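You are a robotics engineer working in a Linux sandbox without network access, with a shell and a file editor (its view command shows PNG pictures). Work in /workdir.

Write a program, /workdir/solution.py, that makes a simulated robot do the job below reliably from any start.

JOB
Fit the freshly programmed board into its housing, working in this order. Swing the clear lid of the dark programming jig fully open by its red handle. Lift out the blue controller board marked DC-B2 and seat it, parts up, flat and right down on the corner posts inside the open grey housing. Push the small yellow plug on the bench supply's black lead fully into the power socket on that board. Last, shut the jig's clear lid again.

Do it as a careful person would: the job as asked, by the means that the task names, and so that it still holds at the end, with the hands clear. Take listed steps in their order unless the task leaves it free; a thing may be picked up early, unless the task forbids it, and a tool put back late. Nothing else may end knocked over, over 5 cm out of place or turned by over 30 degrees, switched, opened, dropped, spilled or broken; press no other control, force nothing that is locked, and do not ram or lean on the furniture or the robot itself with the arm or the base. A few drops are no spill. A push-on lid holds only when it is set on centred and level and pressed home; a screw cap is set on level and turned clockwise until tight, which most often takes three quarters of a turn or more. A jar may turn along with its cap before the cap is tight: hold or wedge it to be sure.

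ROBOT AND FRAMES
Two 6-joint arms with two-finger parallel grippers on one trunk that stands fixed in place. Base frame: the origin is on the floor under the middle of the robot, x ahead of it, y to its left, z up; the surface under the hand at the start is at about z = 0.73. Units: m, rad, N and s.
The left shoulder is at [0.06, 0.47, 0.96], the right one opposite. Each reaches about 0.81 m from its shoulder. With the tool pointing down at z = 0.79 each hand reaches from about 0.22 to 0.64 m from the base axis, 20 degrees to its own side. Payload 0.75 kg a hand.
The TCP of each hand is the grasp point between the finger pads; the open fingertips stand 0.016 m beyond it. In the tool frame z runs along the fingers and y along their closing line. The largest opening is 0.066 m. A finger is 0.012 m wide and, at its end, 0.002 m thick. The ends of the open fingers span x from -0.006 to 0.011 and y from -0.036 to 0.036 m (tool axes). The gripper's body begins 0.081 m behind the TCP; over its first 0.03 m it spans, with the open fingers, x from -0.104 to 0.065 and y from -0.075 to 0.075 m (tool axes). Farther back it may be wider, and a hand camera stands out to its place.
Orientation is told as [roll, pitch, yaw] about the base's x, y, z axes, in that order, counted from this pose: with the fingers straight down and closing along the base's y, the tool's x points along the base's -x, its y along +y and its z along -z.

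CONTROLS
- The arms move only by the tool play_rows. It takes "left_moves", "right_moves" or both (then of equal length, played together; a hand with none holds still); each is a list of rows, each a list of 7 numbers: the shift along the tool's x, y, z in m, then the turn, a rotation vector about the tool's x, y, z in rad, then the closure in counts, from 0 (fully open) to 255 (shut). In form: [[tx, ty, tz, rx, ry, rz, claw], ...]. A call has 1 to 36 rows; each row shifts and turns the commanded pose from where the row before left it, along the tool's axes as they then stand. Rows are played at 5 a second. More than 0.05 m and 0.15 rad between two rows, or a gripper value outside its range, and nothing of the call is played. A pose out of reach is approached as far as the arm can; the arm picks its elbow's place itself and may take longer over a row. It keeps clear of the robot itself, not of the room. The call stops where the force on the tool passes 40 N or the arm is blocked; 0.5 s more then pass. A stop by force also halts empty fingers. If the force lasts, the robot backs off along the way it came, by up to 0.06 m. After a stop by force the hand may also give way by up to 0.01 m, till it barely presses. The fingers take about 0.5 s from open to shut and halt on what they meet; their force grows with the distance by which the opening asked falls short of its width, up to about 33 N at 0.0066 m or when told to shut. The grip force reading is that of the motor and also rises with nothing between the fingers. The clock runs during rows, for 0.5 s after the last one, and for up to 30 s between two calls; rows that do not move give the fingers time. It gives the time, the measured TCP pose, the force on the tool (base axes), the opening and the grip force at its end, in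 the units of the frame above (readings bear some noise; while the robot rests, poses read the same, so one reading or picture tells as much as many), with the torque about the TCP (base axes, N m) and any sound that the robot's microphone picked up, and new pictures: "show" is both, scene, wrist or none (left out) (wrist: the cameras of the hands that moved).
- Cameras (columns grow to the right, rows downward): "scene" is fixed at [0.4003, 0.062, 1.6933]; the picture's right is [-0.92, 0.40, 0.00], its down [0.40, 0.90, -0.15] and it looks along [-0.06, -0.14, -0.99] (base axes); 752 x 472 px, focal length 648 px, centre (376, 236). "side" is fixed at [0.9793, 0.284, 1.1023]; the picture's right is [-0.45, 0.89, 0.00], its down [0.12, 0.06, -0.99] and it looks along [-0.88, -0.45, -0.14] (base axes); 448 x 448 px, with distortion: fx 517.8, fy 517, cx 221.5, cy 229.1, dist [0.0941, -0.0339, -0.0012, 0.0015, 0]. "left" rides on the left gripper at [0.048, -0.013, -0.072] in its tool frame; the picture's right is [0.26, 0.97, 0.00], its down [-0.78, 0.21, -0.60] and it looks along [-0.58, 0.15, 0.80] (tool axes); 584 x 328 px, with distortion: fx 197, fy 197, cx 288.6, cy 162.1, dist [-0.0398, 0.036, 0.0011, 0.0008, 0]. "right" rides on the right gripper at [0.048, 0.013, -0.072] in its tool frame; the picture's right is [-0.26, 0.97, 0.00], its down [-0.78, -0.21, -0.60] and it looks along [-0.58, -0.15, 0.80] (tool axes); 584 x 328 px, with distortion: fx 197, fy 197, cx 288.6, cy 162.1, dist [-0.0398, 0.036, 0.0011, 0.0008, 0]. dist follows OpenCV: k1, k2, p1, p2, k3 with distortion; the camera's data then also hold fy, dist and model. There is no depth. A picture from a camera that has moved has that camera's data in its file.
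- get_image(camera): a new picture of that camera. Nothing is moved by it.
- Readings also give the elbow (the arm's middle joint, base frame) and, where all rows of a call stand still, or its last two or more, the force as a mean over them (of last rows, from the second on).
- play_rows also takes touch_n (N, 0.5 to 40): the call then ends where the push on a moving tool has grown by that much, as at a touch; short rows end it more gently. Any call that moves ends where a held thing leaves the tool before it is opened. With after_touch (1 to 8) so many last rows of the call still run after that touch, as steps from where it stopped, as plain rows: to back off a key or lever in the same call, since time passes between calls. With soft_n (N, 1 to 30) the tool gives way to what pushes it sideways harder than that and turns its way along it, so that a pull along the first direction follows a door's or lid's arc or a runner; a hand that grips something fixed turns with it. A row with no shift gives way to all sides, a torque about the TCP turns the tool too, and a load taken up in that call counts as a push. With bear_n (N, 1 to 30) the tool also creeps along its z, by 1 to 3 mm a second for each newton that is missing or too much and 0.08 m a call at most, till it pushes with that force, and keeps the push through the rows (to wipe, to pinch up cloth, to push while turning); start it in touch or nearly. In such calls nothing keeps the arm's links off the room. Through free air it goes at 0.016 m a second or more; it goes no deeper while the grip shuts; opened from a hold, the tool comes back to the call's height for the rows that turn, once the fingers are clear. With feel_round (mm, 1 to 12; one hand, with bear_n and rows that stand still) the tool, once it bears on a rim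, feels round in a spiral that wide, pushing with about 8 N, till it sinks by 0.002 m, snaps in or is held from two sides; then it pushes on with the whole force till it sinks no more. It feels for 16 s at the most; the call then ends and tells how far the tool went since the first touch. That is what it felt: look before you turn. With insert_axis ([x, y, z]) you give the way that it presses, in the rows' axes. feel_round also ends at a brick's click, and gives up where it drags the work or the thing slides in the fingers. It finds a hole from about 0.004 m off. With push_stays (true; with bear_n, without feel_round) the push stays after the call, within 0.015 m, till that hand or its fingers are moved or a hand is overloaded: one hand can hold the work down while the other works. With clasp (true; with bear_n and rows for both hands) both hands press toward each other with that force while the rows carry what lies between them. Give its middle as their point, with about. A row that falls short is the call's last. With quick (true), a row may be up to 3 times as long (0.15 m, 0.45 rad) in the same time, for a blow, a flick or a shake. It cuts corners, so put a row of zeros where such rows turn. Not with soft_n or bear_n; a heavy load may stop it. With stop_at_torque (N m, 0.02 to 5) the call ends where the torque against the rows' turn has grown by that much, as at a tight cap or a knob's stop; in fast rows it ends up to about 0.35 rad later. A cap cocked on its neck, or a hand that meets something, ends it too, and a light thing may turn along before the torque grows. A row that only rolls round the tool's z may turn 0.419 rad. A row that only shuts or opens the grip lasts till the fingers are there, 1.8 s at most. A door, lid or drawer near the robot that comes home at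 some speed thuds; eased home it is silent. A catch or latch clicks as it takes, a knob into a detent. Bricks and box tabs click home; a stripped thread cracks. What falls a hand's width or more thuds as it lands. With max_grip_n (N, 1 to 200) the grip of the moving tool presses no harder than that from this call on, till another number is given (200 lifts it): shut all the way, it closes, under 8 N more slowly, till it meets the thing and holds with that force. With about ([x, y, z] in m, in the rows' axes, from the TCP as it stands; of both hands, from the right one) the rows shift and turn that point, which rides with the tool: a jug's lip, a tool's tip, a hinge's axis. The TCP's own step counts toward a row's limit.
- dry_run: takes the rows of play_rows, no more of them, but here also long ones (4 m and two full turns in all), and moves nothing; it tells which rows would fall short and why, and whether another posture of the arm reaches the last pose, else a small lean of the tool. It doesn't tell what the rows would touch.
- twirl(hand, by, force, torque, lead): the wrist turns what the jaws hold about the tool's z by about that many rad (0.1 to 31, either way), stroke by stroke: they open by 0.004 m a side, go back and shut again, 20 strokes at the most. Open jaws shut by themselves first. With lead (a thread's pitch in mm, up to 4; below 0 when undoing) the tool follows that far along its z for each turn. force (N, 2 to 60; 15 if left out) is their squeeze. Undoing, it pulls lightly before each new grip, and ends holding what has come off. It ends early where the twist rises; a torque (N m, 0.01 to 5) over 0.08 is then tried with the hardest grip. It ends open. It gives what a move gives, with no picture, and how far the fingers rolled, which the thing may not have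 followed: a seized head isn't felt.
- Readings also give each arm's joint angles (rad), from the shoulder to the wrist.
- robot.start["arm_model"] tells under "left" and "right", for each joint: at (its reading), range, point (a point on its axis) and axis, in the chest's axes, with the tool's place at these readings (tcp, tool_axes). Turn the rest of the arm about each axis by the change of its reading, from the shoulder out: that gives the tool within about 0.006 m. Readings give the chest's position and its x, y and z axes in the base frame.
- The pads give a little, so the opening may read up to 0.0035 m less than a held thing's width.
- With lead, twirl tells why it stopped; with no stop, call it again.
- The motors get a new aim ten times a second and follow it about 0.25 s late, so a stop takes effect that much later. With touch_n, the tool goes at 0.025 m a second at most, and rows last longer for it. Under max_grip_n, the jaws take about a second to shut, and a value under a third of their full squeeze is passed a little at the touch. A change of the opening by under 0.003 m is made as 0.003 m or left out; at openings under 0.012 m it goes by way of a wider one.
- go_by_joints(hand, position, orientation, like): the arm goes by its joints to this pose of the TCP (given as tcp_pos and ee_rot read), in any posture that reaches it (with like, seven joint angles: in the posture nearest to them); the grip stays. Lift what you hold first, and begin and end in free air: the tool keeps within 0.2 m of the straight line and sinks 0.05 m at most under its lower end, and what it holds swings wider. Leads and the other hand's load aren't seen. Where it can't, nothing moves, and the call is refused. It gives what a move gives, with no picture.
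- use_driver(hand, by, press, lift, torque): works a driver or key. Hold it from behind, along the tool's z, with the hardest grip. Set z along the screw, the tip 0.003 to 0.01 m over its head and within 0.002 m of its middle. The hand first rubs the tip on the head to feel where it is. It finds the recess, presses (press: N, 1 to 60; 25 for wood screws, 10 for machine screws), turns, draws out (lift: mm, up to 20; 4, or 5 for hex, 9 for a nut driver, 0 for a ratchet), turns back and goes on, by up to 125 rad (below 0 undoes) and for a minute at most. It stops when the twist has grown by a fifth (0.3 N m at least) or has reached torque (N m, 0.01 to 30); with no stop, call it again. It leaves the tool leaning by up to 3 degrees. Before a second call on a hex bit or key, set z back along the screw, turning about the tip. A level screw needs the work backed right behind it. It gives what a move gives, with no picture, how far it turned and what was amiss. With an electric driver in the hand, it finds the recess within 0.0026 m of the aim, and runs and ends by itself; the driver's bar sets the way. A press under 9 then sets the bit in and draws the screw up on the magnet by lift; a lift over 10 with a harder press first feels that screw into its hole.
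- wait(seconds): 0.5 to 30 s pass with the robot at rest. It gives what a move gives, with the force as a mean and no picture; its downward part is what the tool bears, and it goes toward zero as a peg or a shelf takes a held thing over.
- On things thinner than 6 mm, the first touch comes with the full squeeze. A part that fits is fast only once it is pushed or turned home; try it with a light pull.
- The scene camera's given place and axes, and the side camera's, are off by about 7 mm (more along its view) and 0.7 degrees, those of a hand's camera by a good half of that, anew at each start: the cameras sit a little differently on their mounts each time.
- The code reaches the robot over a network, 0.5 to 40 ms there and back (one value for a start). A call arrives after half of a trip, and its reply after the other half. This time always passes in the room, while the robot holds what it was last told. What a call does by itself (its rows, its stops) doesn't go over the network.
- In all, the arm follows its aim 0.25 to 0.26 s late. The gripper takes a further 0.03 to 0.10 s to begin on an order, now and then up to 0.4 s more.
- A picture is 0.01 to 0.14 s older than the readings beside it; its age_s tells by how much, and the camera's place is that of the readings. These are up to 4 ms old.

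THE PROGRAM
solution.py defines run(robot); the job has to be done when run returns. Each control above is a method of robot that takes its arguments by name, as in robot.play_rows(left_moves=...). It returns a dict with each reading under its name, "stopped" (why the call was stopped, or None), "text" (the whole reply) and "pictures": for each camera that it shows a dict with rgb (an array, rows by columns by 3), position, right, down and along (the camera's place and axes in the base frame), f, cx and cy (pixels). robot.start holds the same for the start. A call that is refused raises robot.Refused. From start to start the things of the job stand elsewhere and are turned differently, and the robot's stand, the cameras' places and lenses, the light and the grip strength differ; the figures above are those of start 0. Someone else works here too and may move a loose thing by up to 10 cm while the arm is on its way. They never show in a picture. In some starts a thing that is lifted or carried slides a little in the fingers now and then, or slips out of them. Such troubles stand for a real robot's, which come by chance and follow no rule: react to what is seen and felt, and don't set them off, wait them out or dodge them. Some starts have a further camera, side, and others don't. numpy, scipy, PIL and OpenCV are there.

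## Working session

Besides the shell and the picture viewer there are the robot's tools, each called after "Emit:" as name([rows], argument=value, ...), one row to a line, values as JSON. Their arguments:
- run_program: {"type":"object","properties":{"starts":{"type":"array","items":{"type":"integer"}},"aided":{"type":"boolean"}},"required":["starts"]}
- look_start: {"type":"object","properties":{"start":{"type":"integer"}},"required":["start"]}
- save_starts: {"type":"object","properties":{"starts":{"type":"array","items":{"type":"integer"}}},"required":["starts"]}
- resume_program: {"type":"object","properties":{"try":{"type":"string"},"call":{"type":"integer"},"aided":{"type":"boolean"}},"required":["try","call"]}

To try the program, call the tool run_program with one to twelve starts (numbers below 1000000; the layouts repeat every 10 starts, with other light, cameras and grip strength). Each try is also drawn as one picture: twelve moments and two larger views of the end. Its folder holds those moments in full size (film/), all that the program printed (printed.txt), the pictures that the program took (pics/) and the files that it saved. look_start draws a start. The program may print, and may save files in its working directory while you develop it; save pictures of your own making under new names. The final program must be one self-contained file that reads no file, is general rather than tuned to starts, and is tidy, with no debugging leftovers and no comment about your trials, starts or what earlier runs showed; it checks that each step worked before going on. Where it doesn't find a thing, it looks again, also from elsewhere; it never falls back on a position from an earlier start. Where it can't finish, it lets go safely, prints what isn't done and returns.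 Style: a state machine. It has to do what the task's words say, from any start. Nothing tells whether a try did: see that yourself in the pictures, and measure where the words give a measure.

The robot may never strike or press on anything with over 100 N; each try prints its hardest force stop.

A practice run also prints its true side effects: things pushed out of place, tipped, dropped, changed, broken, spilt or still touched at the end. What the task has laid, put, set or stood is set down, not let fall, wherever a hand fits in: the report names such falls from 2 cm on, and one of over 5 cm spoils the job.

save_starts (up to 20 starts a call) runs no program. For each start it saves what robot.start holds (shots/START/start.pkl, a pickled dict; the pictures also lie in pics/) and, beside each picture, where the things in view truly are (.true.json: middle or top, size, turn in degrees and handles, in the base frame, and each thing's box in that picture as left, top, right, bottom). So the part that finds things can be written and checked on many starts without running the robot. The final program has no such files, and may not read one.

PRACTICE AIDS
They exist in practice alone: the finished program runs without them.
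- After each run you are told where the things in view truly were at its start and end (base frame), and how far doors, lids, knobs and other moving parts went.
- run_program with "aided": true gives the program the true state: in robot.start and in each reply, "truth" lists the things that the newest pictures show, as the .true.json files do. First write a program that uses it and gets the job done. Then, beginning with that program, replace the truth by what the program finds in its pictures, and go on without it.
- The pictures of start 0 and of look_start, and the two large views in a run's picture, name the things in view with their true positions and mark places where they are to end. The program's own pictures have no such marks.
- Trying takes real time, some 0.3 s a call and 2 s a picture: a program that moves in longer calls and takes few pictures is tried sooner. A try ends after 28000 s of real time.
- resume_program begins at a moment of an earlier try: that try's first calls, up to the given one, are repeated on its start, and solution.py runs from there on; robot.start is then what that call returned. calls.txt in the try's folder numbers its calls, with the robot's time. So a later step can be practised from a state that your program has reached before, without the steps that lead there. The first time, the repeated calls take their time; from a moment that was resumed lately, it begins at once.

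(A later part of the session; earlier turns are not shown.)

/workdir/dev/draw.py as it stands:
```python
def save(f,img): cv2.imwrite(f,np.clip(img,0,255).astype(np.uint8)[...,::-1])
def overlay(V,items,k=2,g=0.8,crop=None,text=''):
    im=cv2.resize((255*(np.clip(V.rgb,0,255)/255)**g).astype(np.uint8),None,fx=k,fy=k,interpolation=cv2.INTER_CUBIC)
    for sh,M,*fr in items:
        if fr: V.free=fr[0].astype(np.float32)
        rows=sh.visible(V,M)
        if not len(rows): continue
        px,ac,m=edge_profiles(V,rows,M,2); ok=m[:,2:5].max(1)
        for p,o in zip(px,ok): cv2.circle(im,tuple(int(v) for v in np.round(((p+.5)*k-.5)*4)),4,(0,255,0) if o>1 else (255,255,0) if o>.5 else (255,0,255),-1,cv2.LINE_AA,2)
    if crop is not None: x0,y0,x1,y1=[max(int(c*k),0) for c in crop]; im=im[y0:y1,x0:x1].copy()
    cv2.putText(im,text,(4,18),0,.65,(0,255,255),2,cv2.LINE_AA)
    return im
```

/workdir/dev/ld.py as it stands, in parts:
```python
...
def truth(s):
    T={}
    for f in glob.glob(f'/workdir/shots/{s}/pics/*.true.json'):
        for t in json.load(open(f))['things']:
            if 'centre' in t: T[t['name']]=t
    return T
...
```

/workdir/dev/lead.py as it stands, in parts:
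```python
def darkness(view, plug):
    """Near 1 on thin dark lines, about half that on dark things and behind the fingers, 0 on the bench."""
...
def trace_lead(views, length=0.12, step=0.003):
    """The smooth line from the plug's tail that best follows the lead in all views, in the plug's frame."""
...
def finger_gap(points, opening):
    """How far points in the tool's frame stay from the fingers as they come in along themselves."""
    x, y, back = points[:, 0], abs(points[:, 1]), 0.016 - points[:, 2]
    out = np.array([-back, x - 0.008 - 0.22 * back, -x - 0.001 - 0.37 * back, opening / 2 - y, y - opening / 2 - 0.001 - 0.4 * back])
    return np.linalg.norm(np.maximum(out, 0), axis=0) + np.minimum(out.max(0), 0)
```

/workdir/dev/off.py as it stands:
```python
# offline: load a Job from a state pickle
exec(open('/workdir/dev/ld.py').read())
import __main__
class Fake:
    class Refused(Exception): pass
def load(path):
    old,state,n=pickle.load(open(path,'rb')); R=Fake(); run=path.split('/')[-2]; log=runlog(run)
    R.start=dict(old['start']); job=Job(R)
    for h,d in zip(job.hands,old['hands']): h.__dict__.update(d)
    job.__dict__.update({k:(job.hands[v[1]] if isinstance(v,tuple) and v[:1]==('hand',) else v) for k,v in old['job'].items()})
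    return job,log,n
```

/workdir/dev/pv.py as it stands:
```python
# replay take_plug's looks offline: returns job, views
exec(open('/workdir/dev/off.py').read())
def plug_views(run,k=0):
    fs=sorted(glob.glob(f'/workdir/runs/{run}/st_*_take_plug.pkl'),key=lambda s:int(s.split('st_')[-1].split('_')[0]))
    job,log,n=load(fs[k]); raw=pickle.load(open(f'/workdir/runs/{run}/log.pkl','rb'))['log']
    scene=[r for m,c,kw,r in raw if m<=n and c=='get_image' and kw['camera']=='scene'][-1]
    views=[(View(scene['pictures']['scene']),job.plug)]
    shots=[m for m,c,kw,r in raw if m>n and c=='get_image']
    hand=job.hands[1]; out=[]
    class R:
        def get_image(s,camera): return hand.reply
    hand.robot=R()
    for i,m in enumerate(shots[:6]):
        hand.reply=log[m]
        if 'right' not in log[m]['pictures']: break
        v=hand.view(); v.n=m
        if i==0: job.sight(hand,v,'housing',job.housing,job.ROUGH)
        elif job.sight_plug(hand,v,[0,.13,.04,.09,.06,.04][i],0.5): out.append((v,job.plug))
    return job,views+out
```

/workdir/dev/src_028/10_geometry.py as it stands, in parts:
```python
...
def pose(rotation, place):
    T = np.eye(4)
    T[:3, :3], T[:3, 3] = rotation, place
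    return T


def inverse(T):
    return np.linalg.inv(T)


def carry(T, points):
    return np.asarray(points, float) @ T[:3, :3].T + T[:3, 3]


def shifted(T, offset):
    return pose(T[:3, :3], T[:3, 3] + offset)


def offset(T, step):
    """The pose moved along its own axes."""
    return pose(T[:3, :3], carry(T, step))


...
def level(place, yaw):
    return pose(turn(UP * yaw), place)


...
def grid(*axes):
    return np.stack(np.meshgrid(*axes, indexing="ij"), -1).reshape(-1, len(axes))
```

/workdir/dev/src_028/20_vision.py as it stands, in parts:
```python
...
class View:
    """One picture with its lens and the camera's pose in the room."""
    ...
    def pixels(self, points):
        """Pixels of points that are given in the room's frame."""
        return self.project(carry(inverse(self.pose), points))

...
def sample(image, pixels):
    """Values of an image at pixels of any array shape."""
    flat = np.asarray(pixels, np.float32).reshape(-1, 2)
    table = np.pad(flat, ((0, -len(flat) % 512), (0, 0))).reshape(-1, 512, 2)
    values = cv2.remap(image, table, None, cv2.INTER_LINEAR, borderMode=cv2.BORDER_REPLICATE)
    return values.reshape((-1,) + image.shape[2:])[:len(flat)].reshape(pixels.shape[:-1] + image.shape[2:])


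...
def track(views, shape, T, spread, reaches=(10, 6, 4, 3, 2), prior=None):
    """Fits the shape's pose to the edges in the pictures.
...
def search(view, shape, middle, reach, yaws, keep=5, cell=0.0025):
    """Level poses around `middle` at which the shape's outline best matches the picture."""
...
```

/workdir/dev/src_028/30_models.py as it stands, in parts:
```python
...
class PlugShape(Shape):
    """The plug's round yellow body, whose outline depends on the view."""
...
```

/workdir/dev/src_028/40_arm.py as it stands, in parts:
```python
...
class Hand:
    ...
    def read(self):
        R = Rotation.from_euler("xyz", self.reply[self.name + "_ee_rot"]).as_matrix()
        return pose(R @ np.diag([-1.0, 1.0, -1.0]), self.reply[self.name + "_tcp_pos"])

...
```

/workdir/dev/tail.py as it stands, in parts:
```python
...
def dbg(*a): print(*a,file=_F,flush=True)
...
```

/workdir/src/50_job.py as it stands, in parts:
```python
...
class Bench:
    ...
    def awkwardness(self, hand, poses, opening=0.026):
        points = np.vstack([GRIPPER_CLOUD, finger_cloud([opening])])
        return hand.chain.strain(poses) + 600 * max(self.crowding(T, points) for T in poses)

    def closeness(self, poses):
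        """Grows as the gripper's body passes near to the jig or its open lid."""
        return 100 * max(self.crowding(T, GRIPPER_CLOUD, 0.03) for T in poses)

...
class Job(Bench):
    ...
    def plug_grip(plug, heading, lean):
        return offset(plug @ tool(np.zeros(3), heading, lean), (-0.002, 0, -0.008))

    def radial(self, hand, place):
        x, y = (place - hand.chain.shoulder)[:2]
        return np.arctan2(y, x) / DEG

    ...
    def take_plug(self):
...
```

View /workdir/view/a.png

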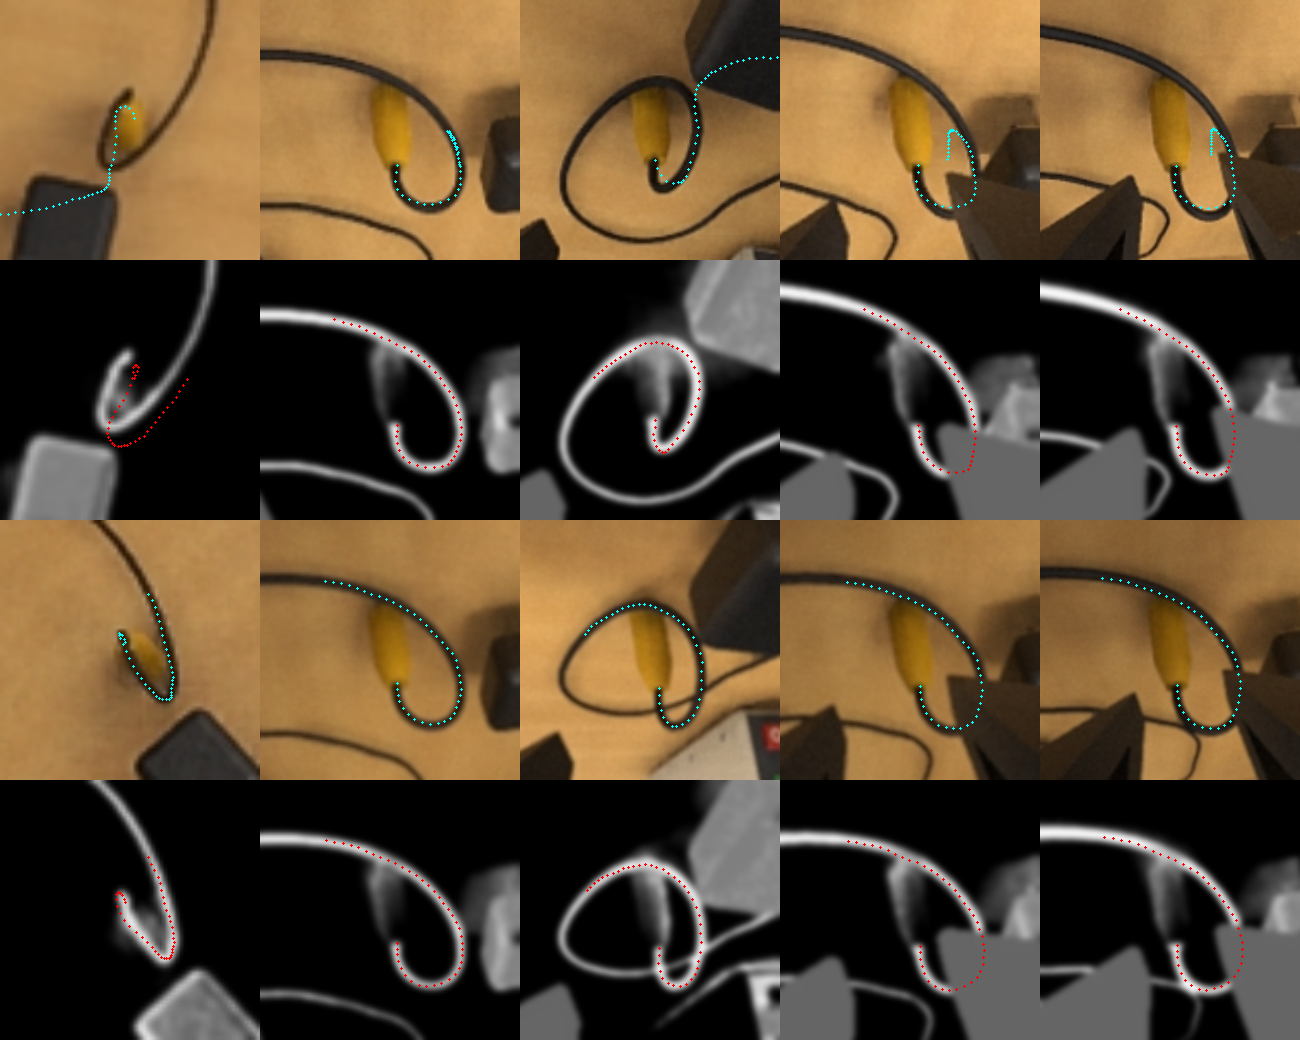

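```bash
cd /workdir; python3 - <<'E'
exec(open('dev/ld.py').read())
T=truth(0)
for k in('programming jig plug','terminal screwdriver','memory chip','supply lead plug'): print(T.get(k))
print(list(T))
for s in range(10):
    T=truth(s); print(s,T['supply lead plug']['centre'],T.get('programming jig plug',{}).get('centre'),T.get('bench supply',{}).get('centre'))
E
cat > /tmp/t.py <<'E'
exec(open('dev/pv.py').read()); exec(open('dev/lead.py').read()); import time,re
L={}
runs=[r.split('/')[1] for r in sorted(glob.glob('runs/02[3589]_*')) if glob.glob(r+'/st_*_take_plug.pkl')]
for run in sorted(runs,key=lambda r:r[-1]):
    job,views=plug_views(run)
    v,p=views[0]; l0,s0=trace_lead(views[1:3],0.05)
    shifts=grid(*[np.linspace(-.008,.008,17)]*2,[0]); d=sample(darkness(v,p),v.pixels(carry(p,l0)+shifts[:,None])).mean(1)
    l1,s1=trace_lead([(v,shifted(p,shifts[d.argmax()]))]+views[1:3]); l2,s2=trace_lead(views[1:4])
    txt=open(f'runs/{run}/dbg.txt').read(); c=re.search(r'== take_plug.*?choice \[np.float64\(([-\d.]+)\), (\d+)\]',txt,re.S); h,le=float(c[1]),int(c[2])
    gap=lambda l,h,le,o=.026: finger_gap(carry(inverse(job.plug_grip(np.eye(4),h,le)),l),o).min()*1e3-1.5
    L[run]=(l1,views[2][1],h,le)
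    print(run[:3],run[9:].rjust(2),f'{s1:.0f} d{d.max():.2f} {np.linalg.norm(shifts[d.argmax()])*1e3:.0f}',*[(l1[i]*1e3).round().astype(int) for i in(12,20,30)],f'gap {gap(l1,h,le):.0f} | wrist {np.linalg.norm(l1-l2,axis=1)[[12,20,30]].round(3)*1e3}')
pickle.dump(L,open('/tmp/leads.pkl','wb'))
E
python3 /tmp/t.py | sed 's/\[ */[/g; s/  */ /g'
```

```text
{'name': 'programming jig plug', 'centre': [0.558, -0.163, 0.751], 'size': [0.036, 0.04, 0.043], 'yaw': -135.0, 'tilt': 1, 'foot_top_z': [0.73, 0.773]}
None
{'name': 'memory chip', 'centre': [0.301, -0.378, 0.734], 'size': [0.016, 0.052, 0.009], 'yaw': -132.0, 'tilt': 0, 'foot_top_z': [0.73, 0.739], 'box': [-214, -161, -94, -60]}
{'name': 'supply lead plug', 'centre': [0.441, -0.17, 0.748], 'size': [0.014, 0.013, 0.036], 'yaw': -67.0, 'tilt': 0, 'foot_top_z': [0.73, 0.766], 'box': [134, 90, 149, 101]}
['programming jig lid', 'controller board', 'supply lead plug', 'programming jig power button', 'firmware dial', 'controller housing', 'jig test key', 'programming jig', 'jig program key', 'housing cover', 'memory chip', 'programming jig cord', 'programming jig plug']
0 [0.441, -0.17, 0.748] [0.558, -0.163, 0.751] None
1 [0.443, -0.199, 0.748] None None
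2 [0.542, -0.17, 0.748] None None
3 [0.44, -0.271, 0.748] None None
4 [0.433, -0.291, 0.748] [0.558, -0.163, 0.751] None
5 [0.624, -0.174, 0.748] None None
6 [0.558, -0.238, 0.748] None None
7 [0.548, -0.312, 0.748] None None
8 [0.417, -0.246, 0.748] [0.558, -0.163, 0.751] None
9 [0.412, -0.236, 0.748] None None
023 50 -10 d0.68 5 [19 -11 33] [37 -19 19] [51 -31 -3] gap 5 | wrist [3. 2. 2.]
028 0 -15 d0.58 4 [19 -11 33] [37 -19 19] [51 -32 -4] gap -0 | wrist [2. 2. 2.]
029 80 -13 d0.52 5 [21 -10 32] [38 -18 17] [53 -31 -6] gap -7 | wrist [4. 4. 4.]
025 61 -14 d0.33 6 [-14 11 32] [-11 22 13] [10 18 -6] gap 0 | wrist [22. 67. 109.]
023 52 -8 d0.60 2 [20 8 33] [35 13 16] [44 3 -10] gap 7 | wrist [1. 1. 0.]
028 72 -8 d0.64 2 [20 8 33] [35 13 16] [44 1 -10] gap 5 | wrist [2. 1. 2.]
029 72 -8 d0.59 2 [20 8 33] [35 12 16] [44 1 -10] gap 10 | wrist [2. 2. 3.]
023 53 -7 d0.64 3 [-16 -12 26] [-21 -5 5] [-8 4 -21] gap 5 | wrist [0. 0. 5.]
025 53 -9 d0.59 4 [-15 -11 25] [-20 -2 4] [0 9 -14] gap 3 | wrist [1. 1. 1.]
028 33 -8 d0.74 3 [-15 -11 26] [-21 -3 5] [-3 8 -15] gap 0 | wrist [2. 2. 1.]
029 83 -7 d0.58 4 [-18 -11 25] [-19 -3 3] [-3 7 -19] gap 3 | wrist [2. 2. 2.]
023 54 -21 d0.54 6 [18 7 35] [37 13 23] [56 10 1] gap 9 | wrist [2. 2. 4.]
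025 54 -20 d0.54 5 [20 7 35] [38 13 22] [57 10 -1] gap 9 | wrist [1. 1. 3.]
028 4 -14 d0.51 1 [20 6 36] [38 14 23] [57 13 0] gap 1 | wrist [2. 3. 1.]
025 65 -10 d0.75 3 [-11 15 28] [-14 17 6] [-9 -1 -15] gap -1 | wrist [2. 2. 2.]
029 85 -11 d0.63 3 [-12 16 28] [-15 16 6] [-9 -2 -16] gap 1 | wrist [1. 1. 3.]
023 56 -14 d0.54 1 [21 7 33] [33 9 13] [40 -5 -11] gap 10 | wrist [1. 1. 1.]
025 66 -13 d0.61 6 [22 7 32] [34 9 11] [42 -4 -13] gap 11 | wrist [2. 1. 3.]
029 86 -13 d0.69 2 [20 6 33] [33 10 14] [41 -4 -10] gap 10 | wrist [1. 2. 3.]
023 57 -14 d0.51 3 [17 -6 36] [37 -5 26] [59 2 6] gap 7 | wrist [0. 1. 0.]
028 77 -17 d0.55 3 [20 -7 33] [40 -2 22] [61 6 3] gap 4 | wrist [0. 9. 9.]
029 77 -12 d0.61 2 [19 -6 36] [40 -4 24] [60 5 5] gap 7 | wrist [0. 0. 2.]
023 58 -9 d0.71 2 [12 -19 34] [29 -30 23] [53 -34 5] gap 6 | wrist [1. 1. 1.]
028 78 -10 d0.74 3 [12 -19 34] [30 -30 22] [53 -34 4] gap 7 | wrist [1. 1. 3.]
023 59 -15 d0.61 4 [18 -9 38] [39 -12 26] [64 -8 10] gap 11 | wrist [1. 10. 12.]
025 59 -16 d0.64 4 [18 -9 38] [39 -12 27] [64 -8 10] gap 10 | wrist [1. 12. 11.]
```

```bash
cd /workdir; cat > /tmp/c.py <<'E'
exec(open('dev/pv.py').read())
runs=[r.split('/')[1] for r in sorted(glob.glob('runs/02[3589]_*')) if glob.glob(r+'/st_*_take_plug.pkl')]
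pickle.dump({r:[(v.__dict__,p) for v,p in plug_views(r)[1][:4]] for r in runs},open('/tmp/pviews.pkl','wb'))
E
python3 /tmp/c.py; cat > /tmp/t.py <<'E'
exec(open('dev/ld.py').read()); exec(open('dev/lead.py').read())
from multiprocessing import Pool
D=pickle.load(open('/tmp/pviews.pkl','rb')); L=pickle.load(open('/tmp/leads.pkl','rb'))
def mk(d): v=View.__new__(View); v.__dict__.update(d); return v
ref={}
for k in '0123456789': ref[k]=np.median([L[r][0] for r in L if r[-1]==k],0)
V=[(mk(d),p) for d,p in D['025_start61']]; T,m=track([V[0][0]],PlugShape(),V[0][1],[.004,.004,.0005,.01,.01,.001],(3,2,2)); ref['1']=trace_lead([(V[0][0],level(T[:3,3],0))]+V[1:3])[0]
pickle.dump(ref,open('/workdir/dev/leadref.pkl','wb'))
d0=darkness
def one(a):
    global darkness
    r,slack,tr,blur=a; V=[(mk(d),p) for d,p in D[r]][:3]
    def dk(v,p):
        d=d0(v,p); s=v.focal[0]/np.linalg.norm(p[:3,3]-v.pose[:3,3])
        if v is V[0][0]: return cv2.GaussianBlur(ndimage.maximum_filter(d,int(2*slack*s)|1),(0,0),blur*s)
        return d
    darkness=dk
    if tr: T,m=track([V[0][0]],PlugShape(),V[0][1],[.004,.004,.0005,.01,.01,.001],(3,2,2)); V[0]=(V[0][0],level(T[:3,3],0))
    l,s=trace_lead(V); return np.linalg.norm(l[:31,None]-ref[r[-1]],axis=2).min(1).max()*1e3
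with Pool() as P:
  for cfg in [(0,1,.0005),(.003,1,.002),(.003,0,.002),(.005,0,.002),(.005,1,.002),(.004,0,.004)]:
    e=np.array(P.map(one,[(r,*cfg) for r in D])); print(cfg,np.sort(e)[[13,-5,-4,-3,-2,-1]].round(),[r[2:3]+r[9:] for r,x in zip(D,e) if x>7])
E
nproc; python3 /tmp/t.py
```

```text
2
(0, 1, 0.0005) [ 3.  3.  3.  7.  8. 32.] ['877', '985']
(0.003, 1, 0.002) [ 2.  4.  6.  8. 10. 29.] ['353', '877', '985']
(0.003, 0, 0.002) [ 3.  7.  7.  7.  8. 10.] ['353', '553', '877', '985']
(0.005, 0, 0.002) [ 3.  8.  8.  9. 10. 13.] ['353', '358', '553', '833', '877']
(0.005, 1, 0.002) [ 3.  5.  7.  8.  9. 13.] ['353', '553', '833', '877']
(0.004, 0, 0.004) [ 3.  4.  7.  8.  9. 11.] ['353', '358', '553', '877']
```

```bash
cd /workdir; cat > /tmp/t.py <<'E'
exec(open('dev/off.py').read()); exec(open('dev/lead.py').read())
ref=pickle.load(open('dev/leadref.pkl','rb'))
for k,run in enumerate('029_start80 025_start61 029_start72 029_start83 028_start4 029_start85 029_start86 029_start77 028_start78 025_start59'.split()):
    f=sorted(glob.glob(f'runs/{run}/st_*_take_plug.pkl'),key=lambda s:int(s.split('st_')[-1].split('_')[0]))[0]
    job,log,n=load(f); hand=job.hands[1]; l=ref[str(k)]; radial=job.radial(hand,job.plug[:3,3])
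    ad=job.jig@level([-0.092,-0.193,0],0); box=carry(ad,grid(np.linspace(-.018,.018,10),np.linspace(-.02,.02,10),np.linspace(0,.043,10)))
    R=[]; print(f'L{k} radial {radial:.0f}')
    for le in range(6,43,6):
        row=''
        for t in range(-150,151,10):
            h=radial+t; G=job.plug_grip(np.eye(4),h,le); g=finger_gap(carry(inverse(G),l),.026).min()*1e3-1.5
            P=[offset(job.plug@G,(0,0,-a)) for a in(0,.075)]; tr=job.awkwardness(hand,P)+job.closeness(P) if g>3 else 0
            a=finger_gap(carry(inverse(P[0]),box),.026).min()*1e3
            row+='  .' if g<=3 else '  x' if tr>3 else f'{g:2.0f}'+('A' if a<3 else '~' if tr>.5 else ' ')
        print(f'{le:2}',row.replace('  .',' . ').replace('  x',' x '))
print('  ',''.join(f'{t//10:2} ' if t>=0 else f'{-t//10:2} ' for t in range(-150,151,10)))
E
python3 /tmp/t.py
```

```text
L0 radial 37
 6  .  .  .  .  .  .  5~ 8~10~10~ 7~ 4~ .  .  .  .  .  .  .  .  .  .  .  .  .  7~10~10~ 6~ .  . 
12  .  .  .  .  .  3~ 6~ 8~10~10~ 8~ 6~ .  .  .  .  .  .  .  .  .  .  .  .  .  6~10~ 9~ 5~ .  . 
18  .  .  .  .  .  x  x  9~10~10~10~ 8  5~ 3~ .  .  .  .  .  .  .  .  .  .  .  4  9~ 9~ 4~ .  . 
24  .  .  .  x  x  x  x  9~10~10~10~10~ 8~ 6~ x  .  .  .  .  .  .  .  .  .  .  3  9~ 9~ 4~ .  . 
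30  .  .  x  x  x  x  x 10~10~10~ x  x  x  x  x  x  .  .  .  .  .  .  .  .  .  .  8  9~ .  .  . 
36  x  x  x  x  x  x  x  x 10~ x  x  x  x  x  x  x  x  3~ .  .  .  .  .  .  .  .  7  x  .  .  . 
42  x  x  x  x  x  x  x  x  x  x  x  x  x  x  x  x  x  7~ .  .  .  .  .  .  .  .  x  x  .  .  . 
L1 radial 36
 6  .  .  .  .  5  7  8  6  4  .  .  .  .  .  .  .  .  .  .  .  .  .  5  7  9  9  7  4  .  .  . 
12  .  .  .  .  5  7  8  6  .  .  .  .  .  .  .  .  .  .  .  .  .  3  5  8  9  9  7  6  3  .  . 
18  .  .  .  .  5  7  8  5  .  .  .  .  .  .  .  .  .  .  .  .  .  4  6  8  9  9  7  6  5  .  . 
24  .  .  .  .  5  7  7  3  .  .  .  .  .  .  .  .  .  .  .  .  4  6  7  9  9  9  7  6  5  4  . 
30  .  .  .  .  5  7  5  .  .  .  .  .  .  .  .  .  .  .  .  5  6  8  9  9  9  8  7  6  6  4~ . 
36  .  .  .  .  5~ 7~ 3~ .  .  .  .  .  .  .  .  .  .  4~ 6~ 7  8  9  9 10 10  8  7  6  x  x  x 
42  .  .  .  .  5~ 5~ .  .  .  .  .  .  .  .  .  .  5~ 7~ 9 10 10 10 10 10 10  8  7  x  x  x  x 
L2 radial 33
 6  .  .  .  .  .  .  .  .  .  .  .  .  6  9 11  8  5  .  .  .  .  .  .  .  .  .  .  .  .  .  x 
12  .  .  .  .  .  .  .  .  .  .  .  5~ 8 10 11  9  7  4  .  .  .  .  .  .  .  .  .  .  .  .  x 
18  .  .  .  .  .  .  .  .  .  .  4~ 7  9 10 11 10  8  6  4  .  .  .  .  .  .  .  .  .  .  .  . 
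24  .  .  .  .  .  .  .  .  .  5~ 7~ 8  9 10 11 11 10  8  6  4  .  .  .  .  .  .  .  .  .  .  . 
30  .  .  .  .  .  .  .  x  6~ 7~ 9~ 9~10 11~11~11~11~10  9  7  5  3  .  .  .  .  .  .  .  .  . 
36  .  .  .  .  .  .  x  x  x  9~10~11~11~11~ x  x  x 11~11 10  8  7  5  .  .  .  .  .  .  .  . 
42  .  .  .  .  .  x  x  x  x 11~11~11~11~ x  x  x  x 12~11 12 11 10  8  4~ .  .  .  .  .  .  . 
L3 radial 30
 6  .  .  .  .  .  .  .  .  .  .  .  .  .  3  5  4  .  .  .  .  .  .  .  .  .  .  .  .  .  .  . 
12  .  .  .  .  .  .  .  .  .  .  .  .  .  3  5  4  .  .  .  .  .  .  .  .  .  .  .  .  .  .  . 
18  .  .  .  .  .  .  .  .  .  .  .  .  .  3~ 6~ 4~ .  .  .  .  .  .  .  .  .  .  .  .  .  .  3 
24  .  .  .  .  .  .  .  .  .  .  .  .  .  3~ x  x  .  .  .  .  .  .  .  .  .  .  .  .  .  .  5 
30  .  .  .  .  .  .  .  .  .  .  .  .  .  x  x  x  .  .  .  .  .  .  .  .  .  .  .  .  3  5  6 
36  .  .  .  .  .  .  .  .  .  .  .  .  .  3~ x  x  .  .  .  .  .  .  .  .  .  .  .  4  6  7~ 8~
42  .  .  .  .  .  .  .  .  .  .  .  .  .  3~ 6~ x  .  .  .  .  .  .  .  .  .  3  6  7  8~ x  x 
L4 radial 27
 6  .  .  .  .  .  .  .  .  .  .  .  .  5  8 11  9  6  3  .  .  .  .  .  .  .  .  .  .  .  .  . 
12  .  .  .  .  .  .  .  .  .  .  .  4  7  9 11 10  7  5  .  .  .  .  .  .  .  .  .  .  .  .  . 
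18  .  .  .  .  .  .  .  .  .  .  4  6  8~10~11~10~ 9~ 7~ 4~ .  .  .  .  .  .  .  .  .  .  .  . 
24  .  .  .  .  .  .  .  .  .  4  6  8  9~ x  x  x  x  x  7~ 5  .  .  .  .  .  .  .  .  .  .  . 
30  .  .  .  .  .  .  .  3  5  7  8  9 10~ x  x  x  x  x  9~ 8  6  4  .  .  .  .  .  .  .  .  . 
36  .  .  .  .  .  .  5~ 7~ 8~ 9~10~10 11 11~ x  x  x 12~11 10  9  8  5  3  .  .  .  .  .  .  . 
42  .  .  .  .  .  3~ 8~10~11~11~11~11 12 12  x  x  x 11 11 12 12 11  9  7  .  .  .  .  .  .  . 
L5 radial 30
 6  .  .  .  .  .  x  x  x  x  x  .  .  .  .  .  .  .  .  .  .  .  .  x  x  x  x  x  x  .  .  . 
12  .  .  .  .  .  x  x  x  x  .  .  .  .  .  .  .  .  .  .  .  .  .  x  x  x  x  x  x  x  .  . 
18  .  .  .  .  .  x  x  x  x  .  .  .  .  .  .  .  .  .  .  .  .  x  x  x  x  x  x  x  x  x  . 
24  .  .  .  .  .  x  x  x  x  .  .  .  .  .  .  .  .  .  .  .  .  x  x  x  x  x  x  x  x  x  x 
30  .  .  .  .  .  x  x  x  x  .  .  .  .  .  .  .  .  .  .  .  .  x  x  x  x  x  x  x  x  x  x 
36  .  .  .  .  .  x  x  x  x  .  .  .  .  .  .  .  .  .  .  .  .  3~ x  x  x  x  x  x  x  x  x 
42  .  .  .  .  .  x  x  x  x  .  .  .  .  .  .  .  .  .  .  .  .  3~ x  x  x  x  x  x  x  x  x 
L6 radial 26
 6  .  .  .  .  .  .  .  .  .  .  .  .  6  9 11  9  6  .  .  .  .  .  .  .  .  .  .  .  .  .  4~
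12  .  .  .  .  .  .  .  .  .  .  .  5  8 10 11  9  7  4  .  .  .  .  .  .  .  .  .  .  .  .  . 
18  .  .  .  .  .  .  .  .  .  .  5  7  8 10 11 10  8  6  4  .  .  .  .  .  .  .  .  .  .  .  . 
24  .  .  .  .  .  .  .  .  .  5  7  8 10 11 11 11 10  8  6  4  .  .  .  .  .  .  .  .  .  .  . 
30  .  .  .  .  .  .  .  4~ 6  7  9 10 10 11~11~ x 11~10~ 9  7  5  3  .  .  .  .  .  .  .  .  . 
36  .  .  .  .  .  .  4~ 7~ 8~ 9~10~11~11~12~ x  x  x 11~11 10  8  7  5  .  .  .  .  .  .  .  . 
42  .  .  .  .  .  .  x 10~11~11~12~12~12~12~ x  x  x 11~12 11 11 10  8  5  .  .  .  .  .  .  . 
L7 radial 17
 6  .  .  .  .  .  .  .  .  .  4  8 10  9  6  3  .  .  .  .  .  .  .  .  .  .  .  .  .  6 10  9 
12  .  .  .  .  .  .  .  .  4  7  9 10 10  7  5  .  .  .  .  .  .  .  .  .  .  .  .  .  3  8  9 
18  .  .  .  .  .  .  .  4  6  8 10 10 10  9  7  4  .  .  .  .  .  .  .  .  .  .  .  .  .  6~ 9~
24  .  .  .  .  .  .  4  6  8  9 10 10 10 10~ 9~ 7~ 5~ .  .  .  .  .  .  .  .  .  .  .  .  x  x 
30  .  .  .  .  4  5  7  8  9  9 10 10 10 10~ x  x  x  6~ 4  .  .  .  .  .  .  .  .  .  .  .  x 
36  .  .  .  .  x  8  9  9 10 10 10 10 10~10~ x  x  x  9~ 7~ 5  3  .  .  .  .  .  .  .  .  .  x 
42  .  .  .  x  x 10~10 10 10 10 10 10 11 11~ x  x  x 11~11  9  7  4  .  .  .  .  .  .  .  .  x 
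L8 radial 32
 6  .  .  .  3  6  9 10  8  5  .  .  .  .  .  .  .  .  .  .  .  .  .  4  8 10  8  4  .  .  .  . 
12  .  .  .  5  8 10 10  9  7  4  .  .  .  .  .  .  .  .  .  .  .  .  .  6 10  7  3  .  .  .  . 
18  .  .  5  7  9 10 10 10  8  6  4  .  .  .  .  .  .  .  .  .  .  .  .  4  9  7  3  .  .  .  . 
24  .  5  7  8  9 10 10 11 10  8  6  4  .  .  .  .  .  .  .  .  .  .  .  .  7  7  3  .  .  .  . 
30  6  7  8  9 10 10 10 11 11 10  9  7  5~ x  .  .  .  .  .  .  .  .  .  .  5  7  3  .  .  .  . 
36  8~ 9~10~10~10~10~11~11~11~11~11~10  8  7~ x  .  .  .  .  .  .  .  .  .  .  7  3  .  .  .  . 
42  x  x  x 11~11~11~11~11~11~11~11~12~11 10  x  x  .  .  .  .  .  .  .  .  .  7  3  .  .  .  . 
L9 radial 35
 6  .  .  .  .  .  .  .  5  9 11  8  5  .  .  .  .  .  .  .  .  .  .  .  .  .  3  7 11  8  4  . 
12  .  .  .  .  .  .  5  7 10 11  9  7  4  .  .  .  .  .  .  .  .  .  .  .  .  .  5 10  8  4  . 
18  .  .  .  .  .  4  7  9 10 11 10  8  6~ 4~ .  .  .  .  .  .  .  .  .  .  .  .  4  9  8  4  . 
24  .  .  .  .  5  7  8  9 10 11 11 10  8~ x  x  .  .  .  .  .  .  .  .  .  .  .  .  8  8  4  . 
30  .  .  4  6  7  8  9 10 10 11 11 11 10~ x  x  x  x  .  .  .  .  .  .  .  .  .  .  6  8  4  . 
36  .  5~ 7~ 8~ 9~10~10~10~11~11 11 11 11 11~ x  x  x  5~ 3  .  .  .  .  .  .  .  .  4  8  3  . 
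42  x  x 10~10~10~11~11~11~11~11 11 12 12 11 11~ x  x  9  7  3  .  .  .  .  .  .  .  .  8  3~ . 
   15 14 13 12 11 10  9  8  7  6  5  4  3  2  1  0  1  2  3  4  5  6  7  8  9 10 11 12 13 14 15 
```

```bash
cd /workdir; cat > /tmp/t.py <<'E'
exec(open('dev/off.py').read()); exec(open('dev/lead.py').read())
ref=pickle.load(open('dev/leadref.pkl','rb'))
for k,run in ((3,'029_start83'),(5,'029_start85')):
  f=sorted(glob.glob(f'runs/{run}/st_*_take_plug.pkl'),key=lambda s:int(s.split('st_')[-1].split('_')[0]))[0]
  job,log,n=load(f); hand=job.hands[1]; l=ref[str(k)]; radial=job.radial(hand,job.plug[:3,3])
  for op in (.019,.026,.036,.05):
    ad=job.jig@level([-0.092,-0.193,0],0); box=carry(ad,grid(np.linspace(-.018,.018,10),np.linspace(-.02,.02,10),np.linspace(0,.043,10)))
    R=[]; print(f'L{k} radial {radial:.0f} opening {op}')
    for le in ((6,18,30) if k==3 else (24,30,36,42,48)):
        row=''
        for t in range(-80,81,10):
            h=radial+t; G=job.plug_grip(np.eye(4),h,le); g=finger_gap(carry(inverse(G),l),op).min()*1e3-1.5
            P=[offset(job.plug@G,(0,0,-a)) for a in(0,.075)]; tr=job.awkwardness(hand,P)+job.closeness(P)
            a=finger_gap(carry(inverse(P[0]),box),op).min()*1e3
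            row+='  x ' if tr>5 else f'{g:3.0f}'+('A' if a<3 else '*' if tr>2 else '~' if tr>.5 else ' ')
        print(f'{le:2}',row)
print('  ',''.join(f'{t:3} ' for t in range(-80,81,10)))
print((ref['5']*1e3).round()[::2].astype(int).tolist())
E
python3 /tmp/t.py
```

```text
L3 radial 30 opening 0.019
 6  -8  -9  -9  -7  -5  -3  -0   2   2   1   1   0  -2  -4  -7  -8  -9 
18  -8  -9  -9  -8  -6  -3  -0~  2~  3~  2~ -0~ -3  -6  -8  -8  -8  -9 
30  -5~ -6  -9  -8  -6  -3~ -0*  x   x   x  -3* -6~ -8  -8  -8  -8  -8 
L3 radial 30 opening 0.026
 6  -8  -8  -7  -4  -2   0   3   5   4   2  -0  -2  -2  -3  -6  -8  -8 
18  -8  -8  -7  -5  -2   0   3~  6~  4~  2~  0~ -1  -4  -7  -7  -8  -8 
30  -7~ -8  -7  -5  -2   0~  3*  x   x   x  -2* -4~ -6  -7  -7  -8  -7 
L3 radial 30 opening 0.036
 6  -5  -4  -2   0   3   5   8   9   7   6   4   1  -1  -3  -5  -6  -6 
18  -5  -4  -2   0   3   5   8~ 10~  8~  6~  4~  1  -1  -3  -5  -6  -6 
30  -5~ -4  -2   0   3   5~  8*  x   x   x   3*  1~ -1  -3  -5  -6  -6 
L3 radial 30 opening 0.05
 6   2   3   5   7  10  12  15  16  14  12  10   8   6   4   2   1   1 
18   2   3   5   7  10  12  15~ 16~ 14~ 12~ 10~  8   6   4   2   1   1 
30   2~  3   5   7  10  12~ 15*  x   x   x  10*  8~  6   4   2   1   1 
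L5 radial 30 opening 0.019
24   x   x   x  -5A -8A -9A -9A -9A -8A -5  -2  -1   1   2~  x   x   x 
30   x   x   x  -5A -8A -9A -9A -8A -5A -2   0   2   3   3~  4*  x   x 
36   x   x   x  -5A -8A -9A -8A -5A -3A  1~  2   2   2   3   4*  x   x 
42   x   x   x  -5A -8A -9A -7A -3A  x   2*  2~  2   2   3   3*  x   x 
48   x   x   x   x  -8A -7A -4A -2A  x   2*  2~  2   2   2~  3*  x   x 
L5 radial 30 opening 0.026
24   x   x   x  -1A -5A -7A -9A -9A -8A -5A -2A -0   0   2~  x   x   x 
30   x   x   x  -1A -5A -7A -9A -9A -6A -2A -1A -0   1   1~  3*  x   x 
36   x   x   x  -1A -5A -7A -8A -6A -4A -1A -1A -1   1   1   3*  x   x 
42   x   x   x  -1A -5A -7A -8A -5A  x  -1A -1~ -1   0   2   3*  x   x 
48   x   x   x   x  -5A -7A -6A -4A  x  -1A -1~ -1  -0   1~  3*  x   x 
L5 radial 30 opening 0.036
24   x   x   x   4A  0A -2A -5A -6A -7A -5A -3A -2A  0A  3~  x   x   x 
30   x   x   x   4A  0A -2A -5A -6A -7A -5A -3A -2A  0   3~  6*  x   x 
36   x   x   x   4A  0A -2A -5A -6A -6A -4A -3A -2A  0   3   6*  x   x 
42   x   x   x   4A  0A -2A -5A -6A  x  -4A -3A -2A -0   3   6*  x   x 
48   x   x   x   x   0A -2A -5A -6A  x  -4A -3A -2  -1   3~  6*  x   x 
L5 radial 30 opening 0.05
24   x   x   x  11A  7A  5A  2A  1A -0A -0A -0A  3A  6A  9~  x   x   x 
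30   x   x   x  11A  7A  5A  2A  1A -0A -0A -0A  3A  6A  9~ 12*  x   x 
36   x   x   x  11A  7A  5A  2A  1A -0A -0A  1A  3A  6A  9  12*  x   x 
42   x   x   x  11A  7A  5A  2A  1A  x  -0A  1A  4A  6A  9  12*  x   x 
48   x   x   x   x   7A  5A  2A  1A  x  -0A  1A  4A  6A  9~ 12*  x   x 
   -80 -70 -60 -50 -40 -30 -20 -10   0  10  20  30  40  50  60  70  80 
[[0, 0, 15], [0, -1, 21], [-1, 0, 27], [-2, 3, 32], [-6, 7, 33], [-9, 12, 32], [-12, 16, 28], [-14, 18, 23], [-15, 19, 18], [-15, 18, 12], [-15, 17, 6], [-14, 15, 0], [-13, 12, -5], [-12, 8, -9], [-11, 4, -13], [-9, -1, -16], [-7, -7, -18], [-5, -12, -19], [-3, -18, -19], [0, -23, -20], [3, -28, -21]]
```

```bash
cd /workdir; python3 - <<'E'
import glob,re
for f in sorted(glob.glob('runs/02[589]_*/dbg.txt'),key=lambda f:f.split('/')[1][-1]):
    t=open(f).read(); seq=[(int(s.split('@')[1]),s.split('@')[0]) for s in re.search('^SEQ (.*)',t,re.M)[1].split()]
    o=[]
    for s in re.search('^scores (.*)',t,re.M)[1].split():
        n,v=s.split(':'); st=[x for m,x in seq if m<int(n)][-1]
        if st=='take_plug': o.append(v[2:4])
        if st=='aim_plug': o.append('h'+v.split('/')[-1][2:4])
    print(f.split('/')[1][2:].replace('_start',' '),*o[:15])
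E
```

```text
Traceback (most recent call last):
  File "<stdin>", line 6, in <module>
IndexError: list index out of range
```

```bash
cd /workdir; python3 - <<'E'
import glob,re
for f in sorted(glob.glob('runs/02[589]_*/dbg.txt'),key=lambda f:f.split('/')[1][-1]):
    t=open(f).read(); seq=[(int(s.split('@')[1]),s.split('@')[0]) for s in re.search('^SEQ (.*)',t,re.M)[1].split()]
    o=[]
    for s in re.search('^scores (.*)',t,re.M)[1].split():
        n,v=s.split(':'); st=(['']+[x for m,x in seq if m<int(n)])[-1]
        if st=='take_plug': o.append(v[2:4])
        if st=='aim_plug': o.append('h'+v.split('/')[-1][2:4])
    print(f.split('/')[1][2:].replace('_start',' '),*o[1:13])
E
```

```text
9 80 93 97 97 96 45 h60 h61 h61 h66 h66 h56 h67
8 0 97 99 90 89 81 h79 h80 h57 h85 h75 h76 h79
5 61 94 14 86 90 86 h84 h78 h80
8 72 93 93 91 90 89 h81 h83 h79 h90 h85 h80 h78
9 72 93 96 93 93 92 h84 h79 h76
8 33 92 82 75 85 72 h77 h81 h80
9 83 64 86 77 89 89 h68 h73 h78 h50 h63 h58 h72
5 53 62 83 84 80 86 h70 h73 h69 h76 h77 h80
5 54 98 97 91 93 93 h84 h80 h78 h76 h78 h79
8 4 96 96 92 92 89 h73 h75 h75
5 65 95 76 96 96 93 h91 h93 h93 h94 h93 h95 h92
9 85 96 93 93 93 88 85 52 41 26 84 49 15
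9 86 95 96 90 91 92 h78 h73 h71
5 66 92 97 88 90 89 h81 h83 h76
8 77 95 97 89 90 92 h79 h75 h78 h81 h85 h75
9 77 95 93 90 91 92 h83 h77 h75
8 78 99 95 94 94 91 h82 h80 h76
5 59 82 94 96 93 93 h77 h76 h71
```

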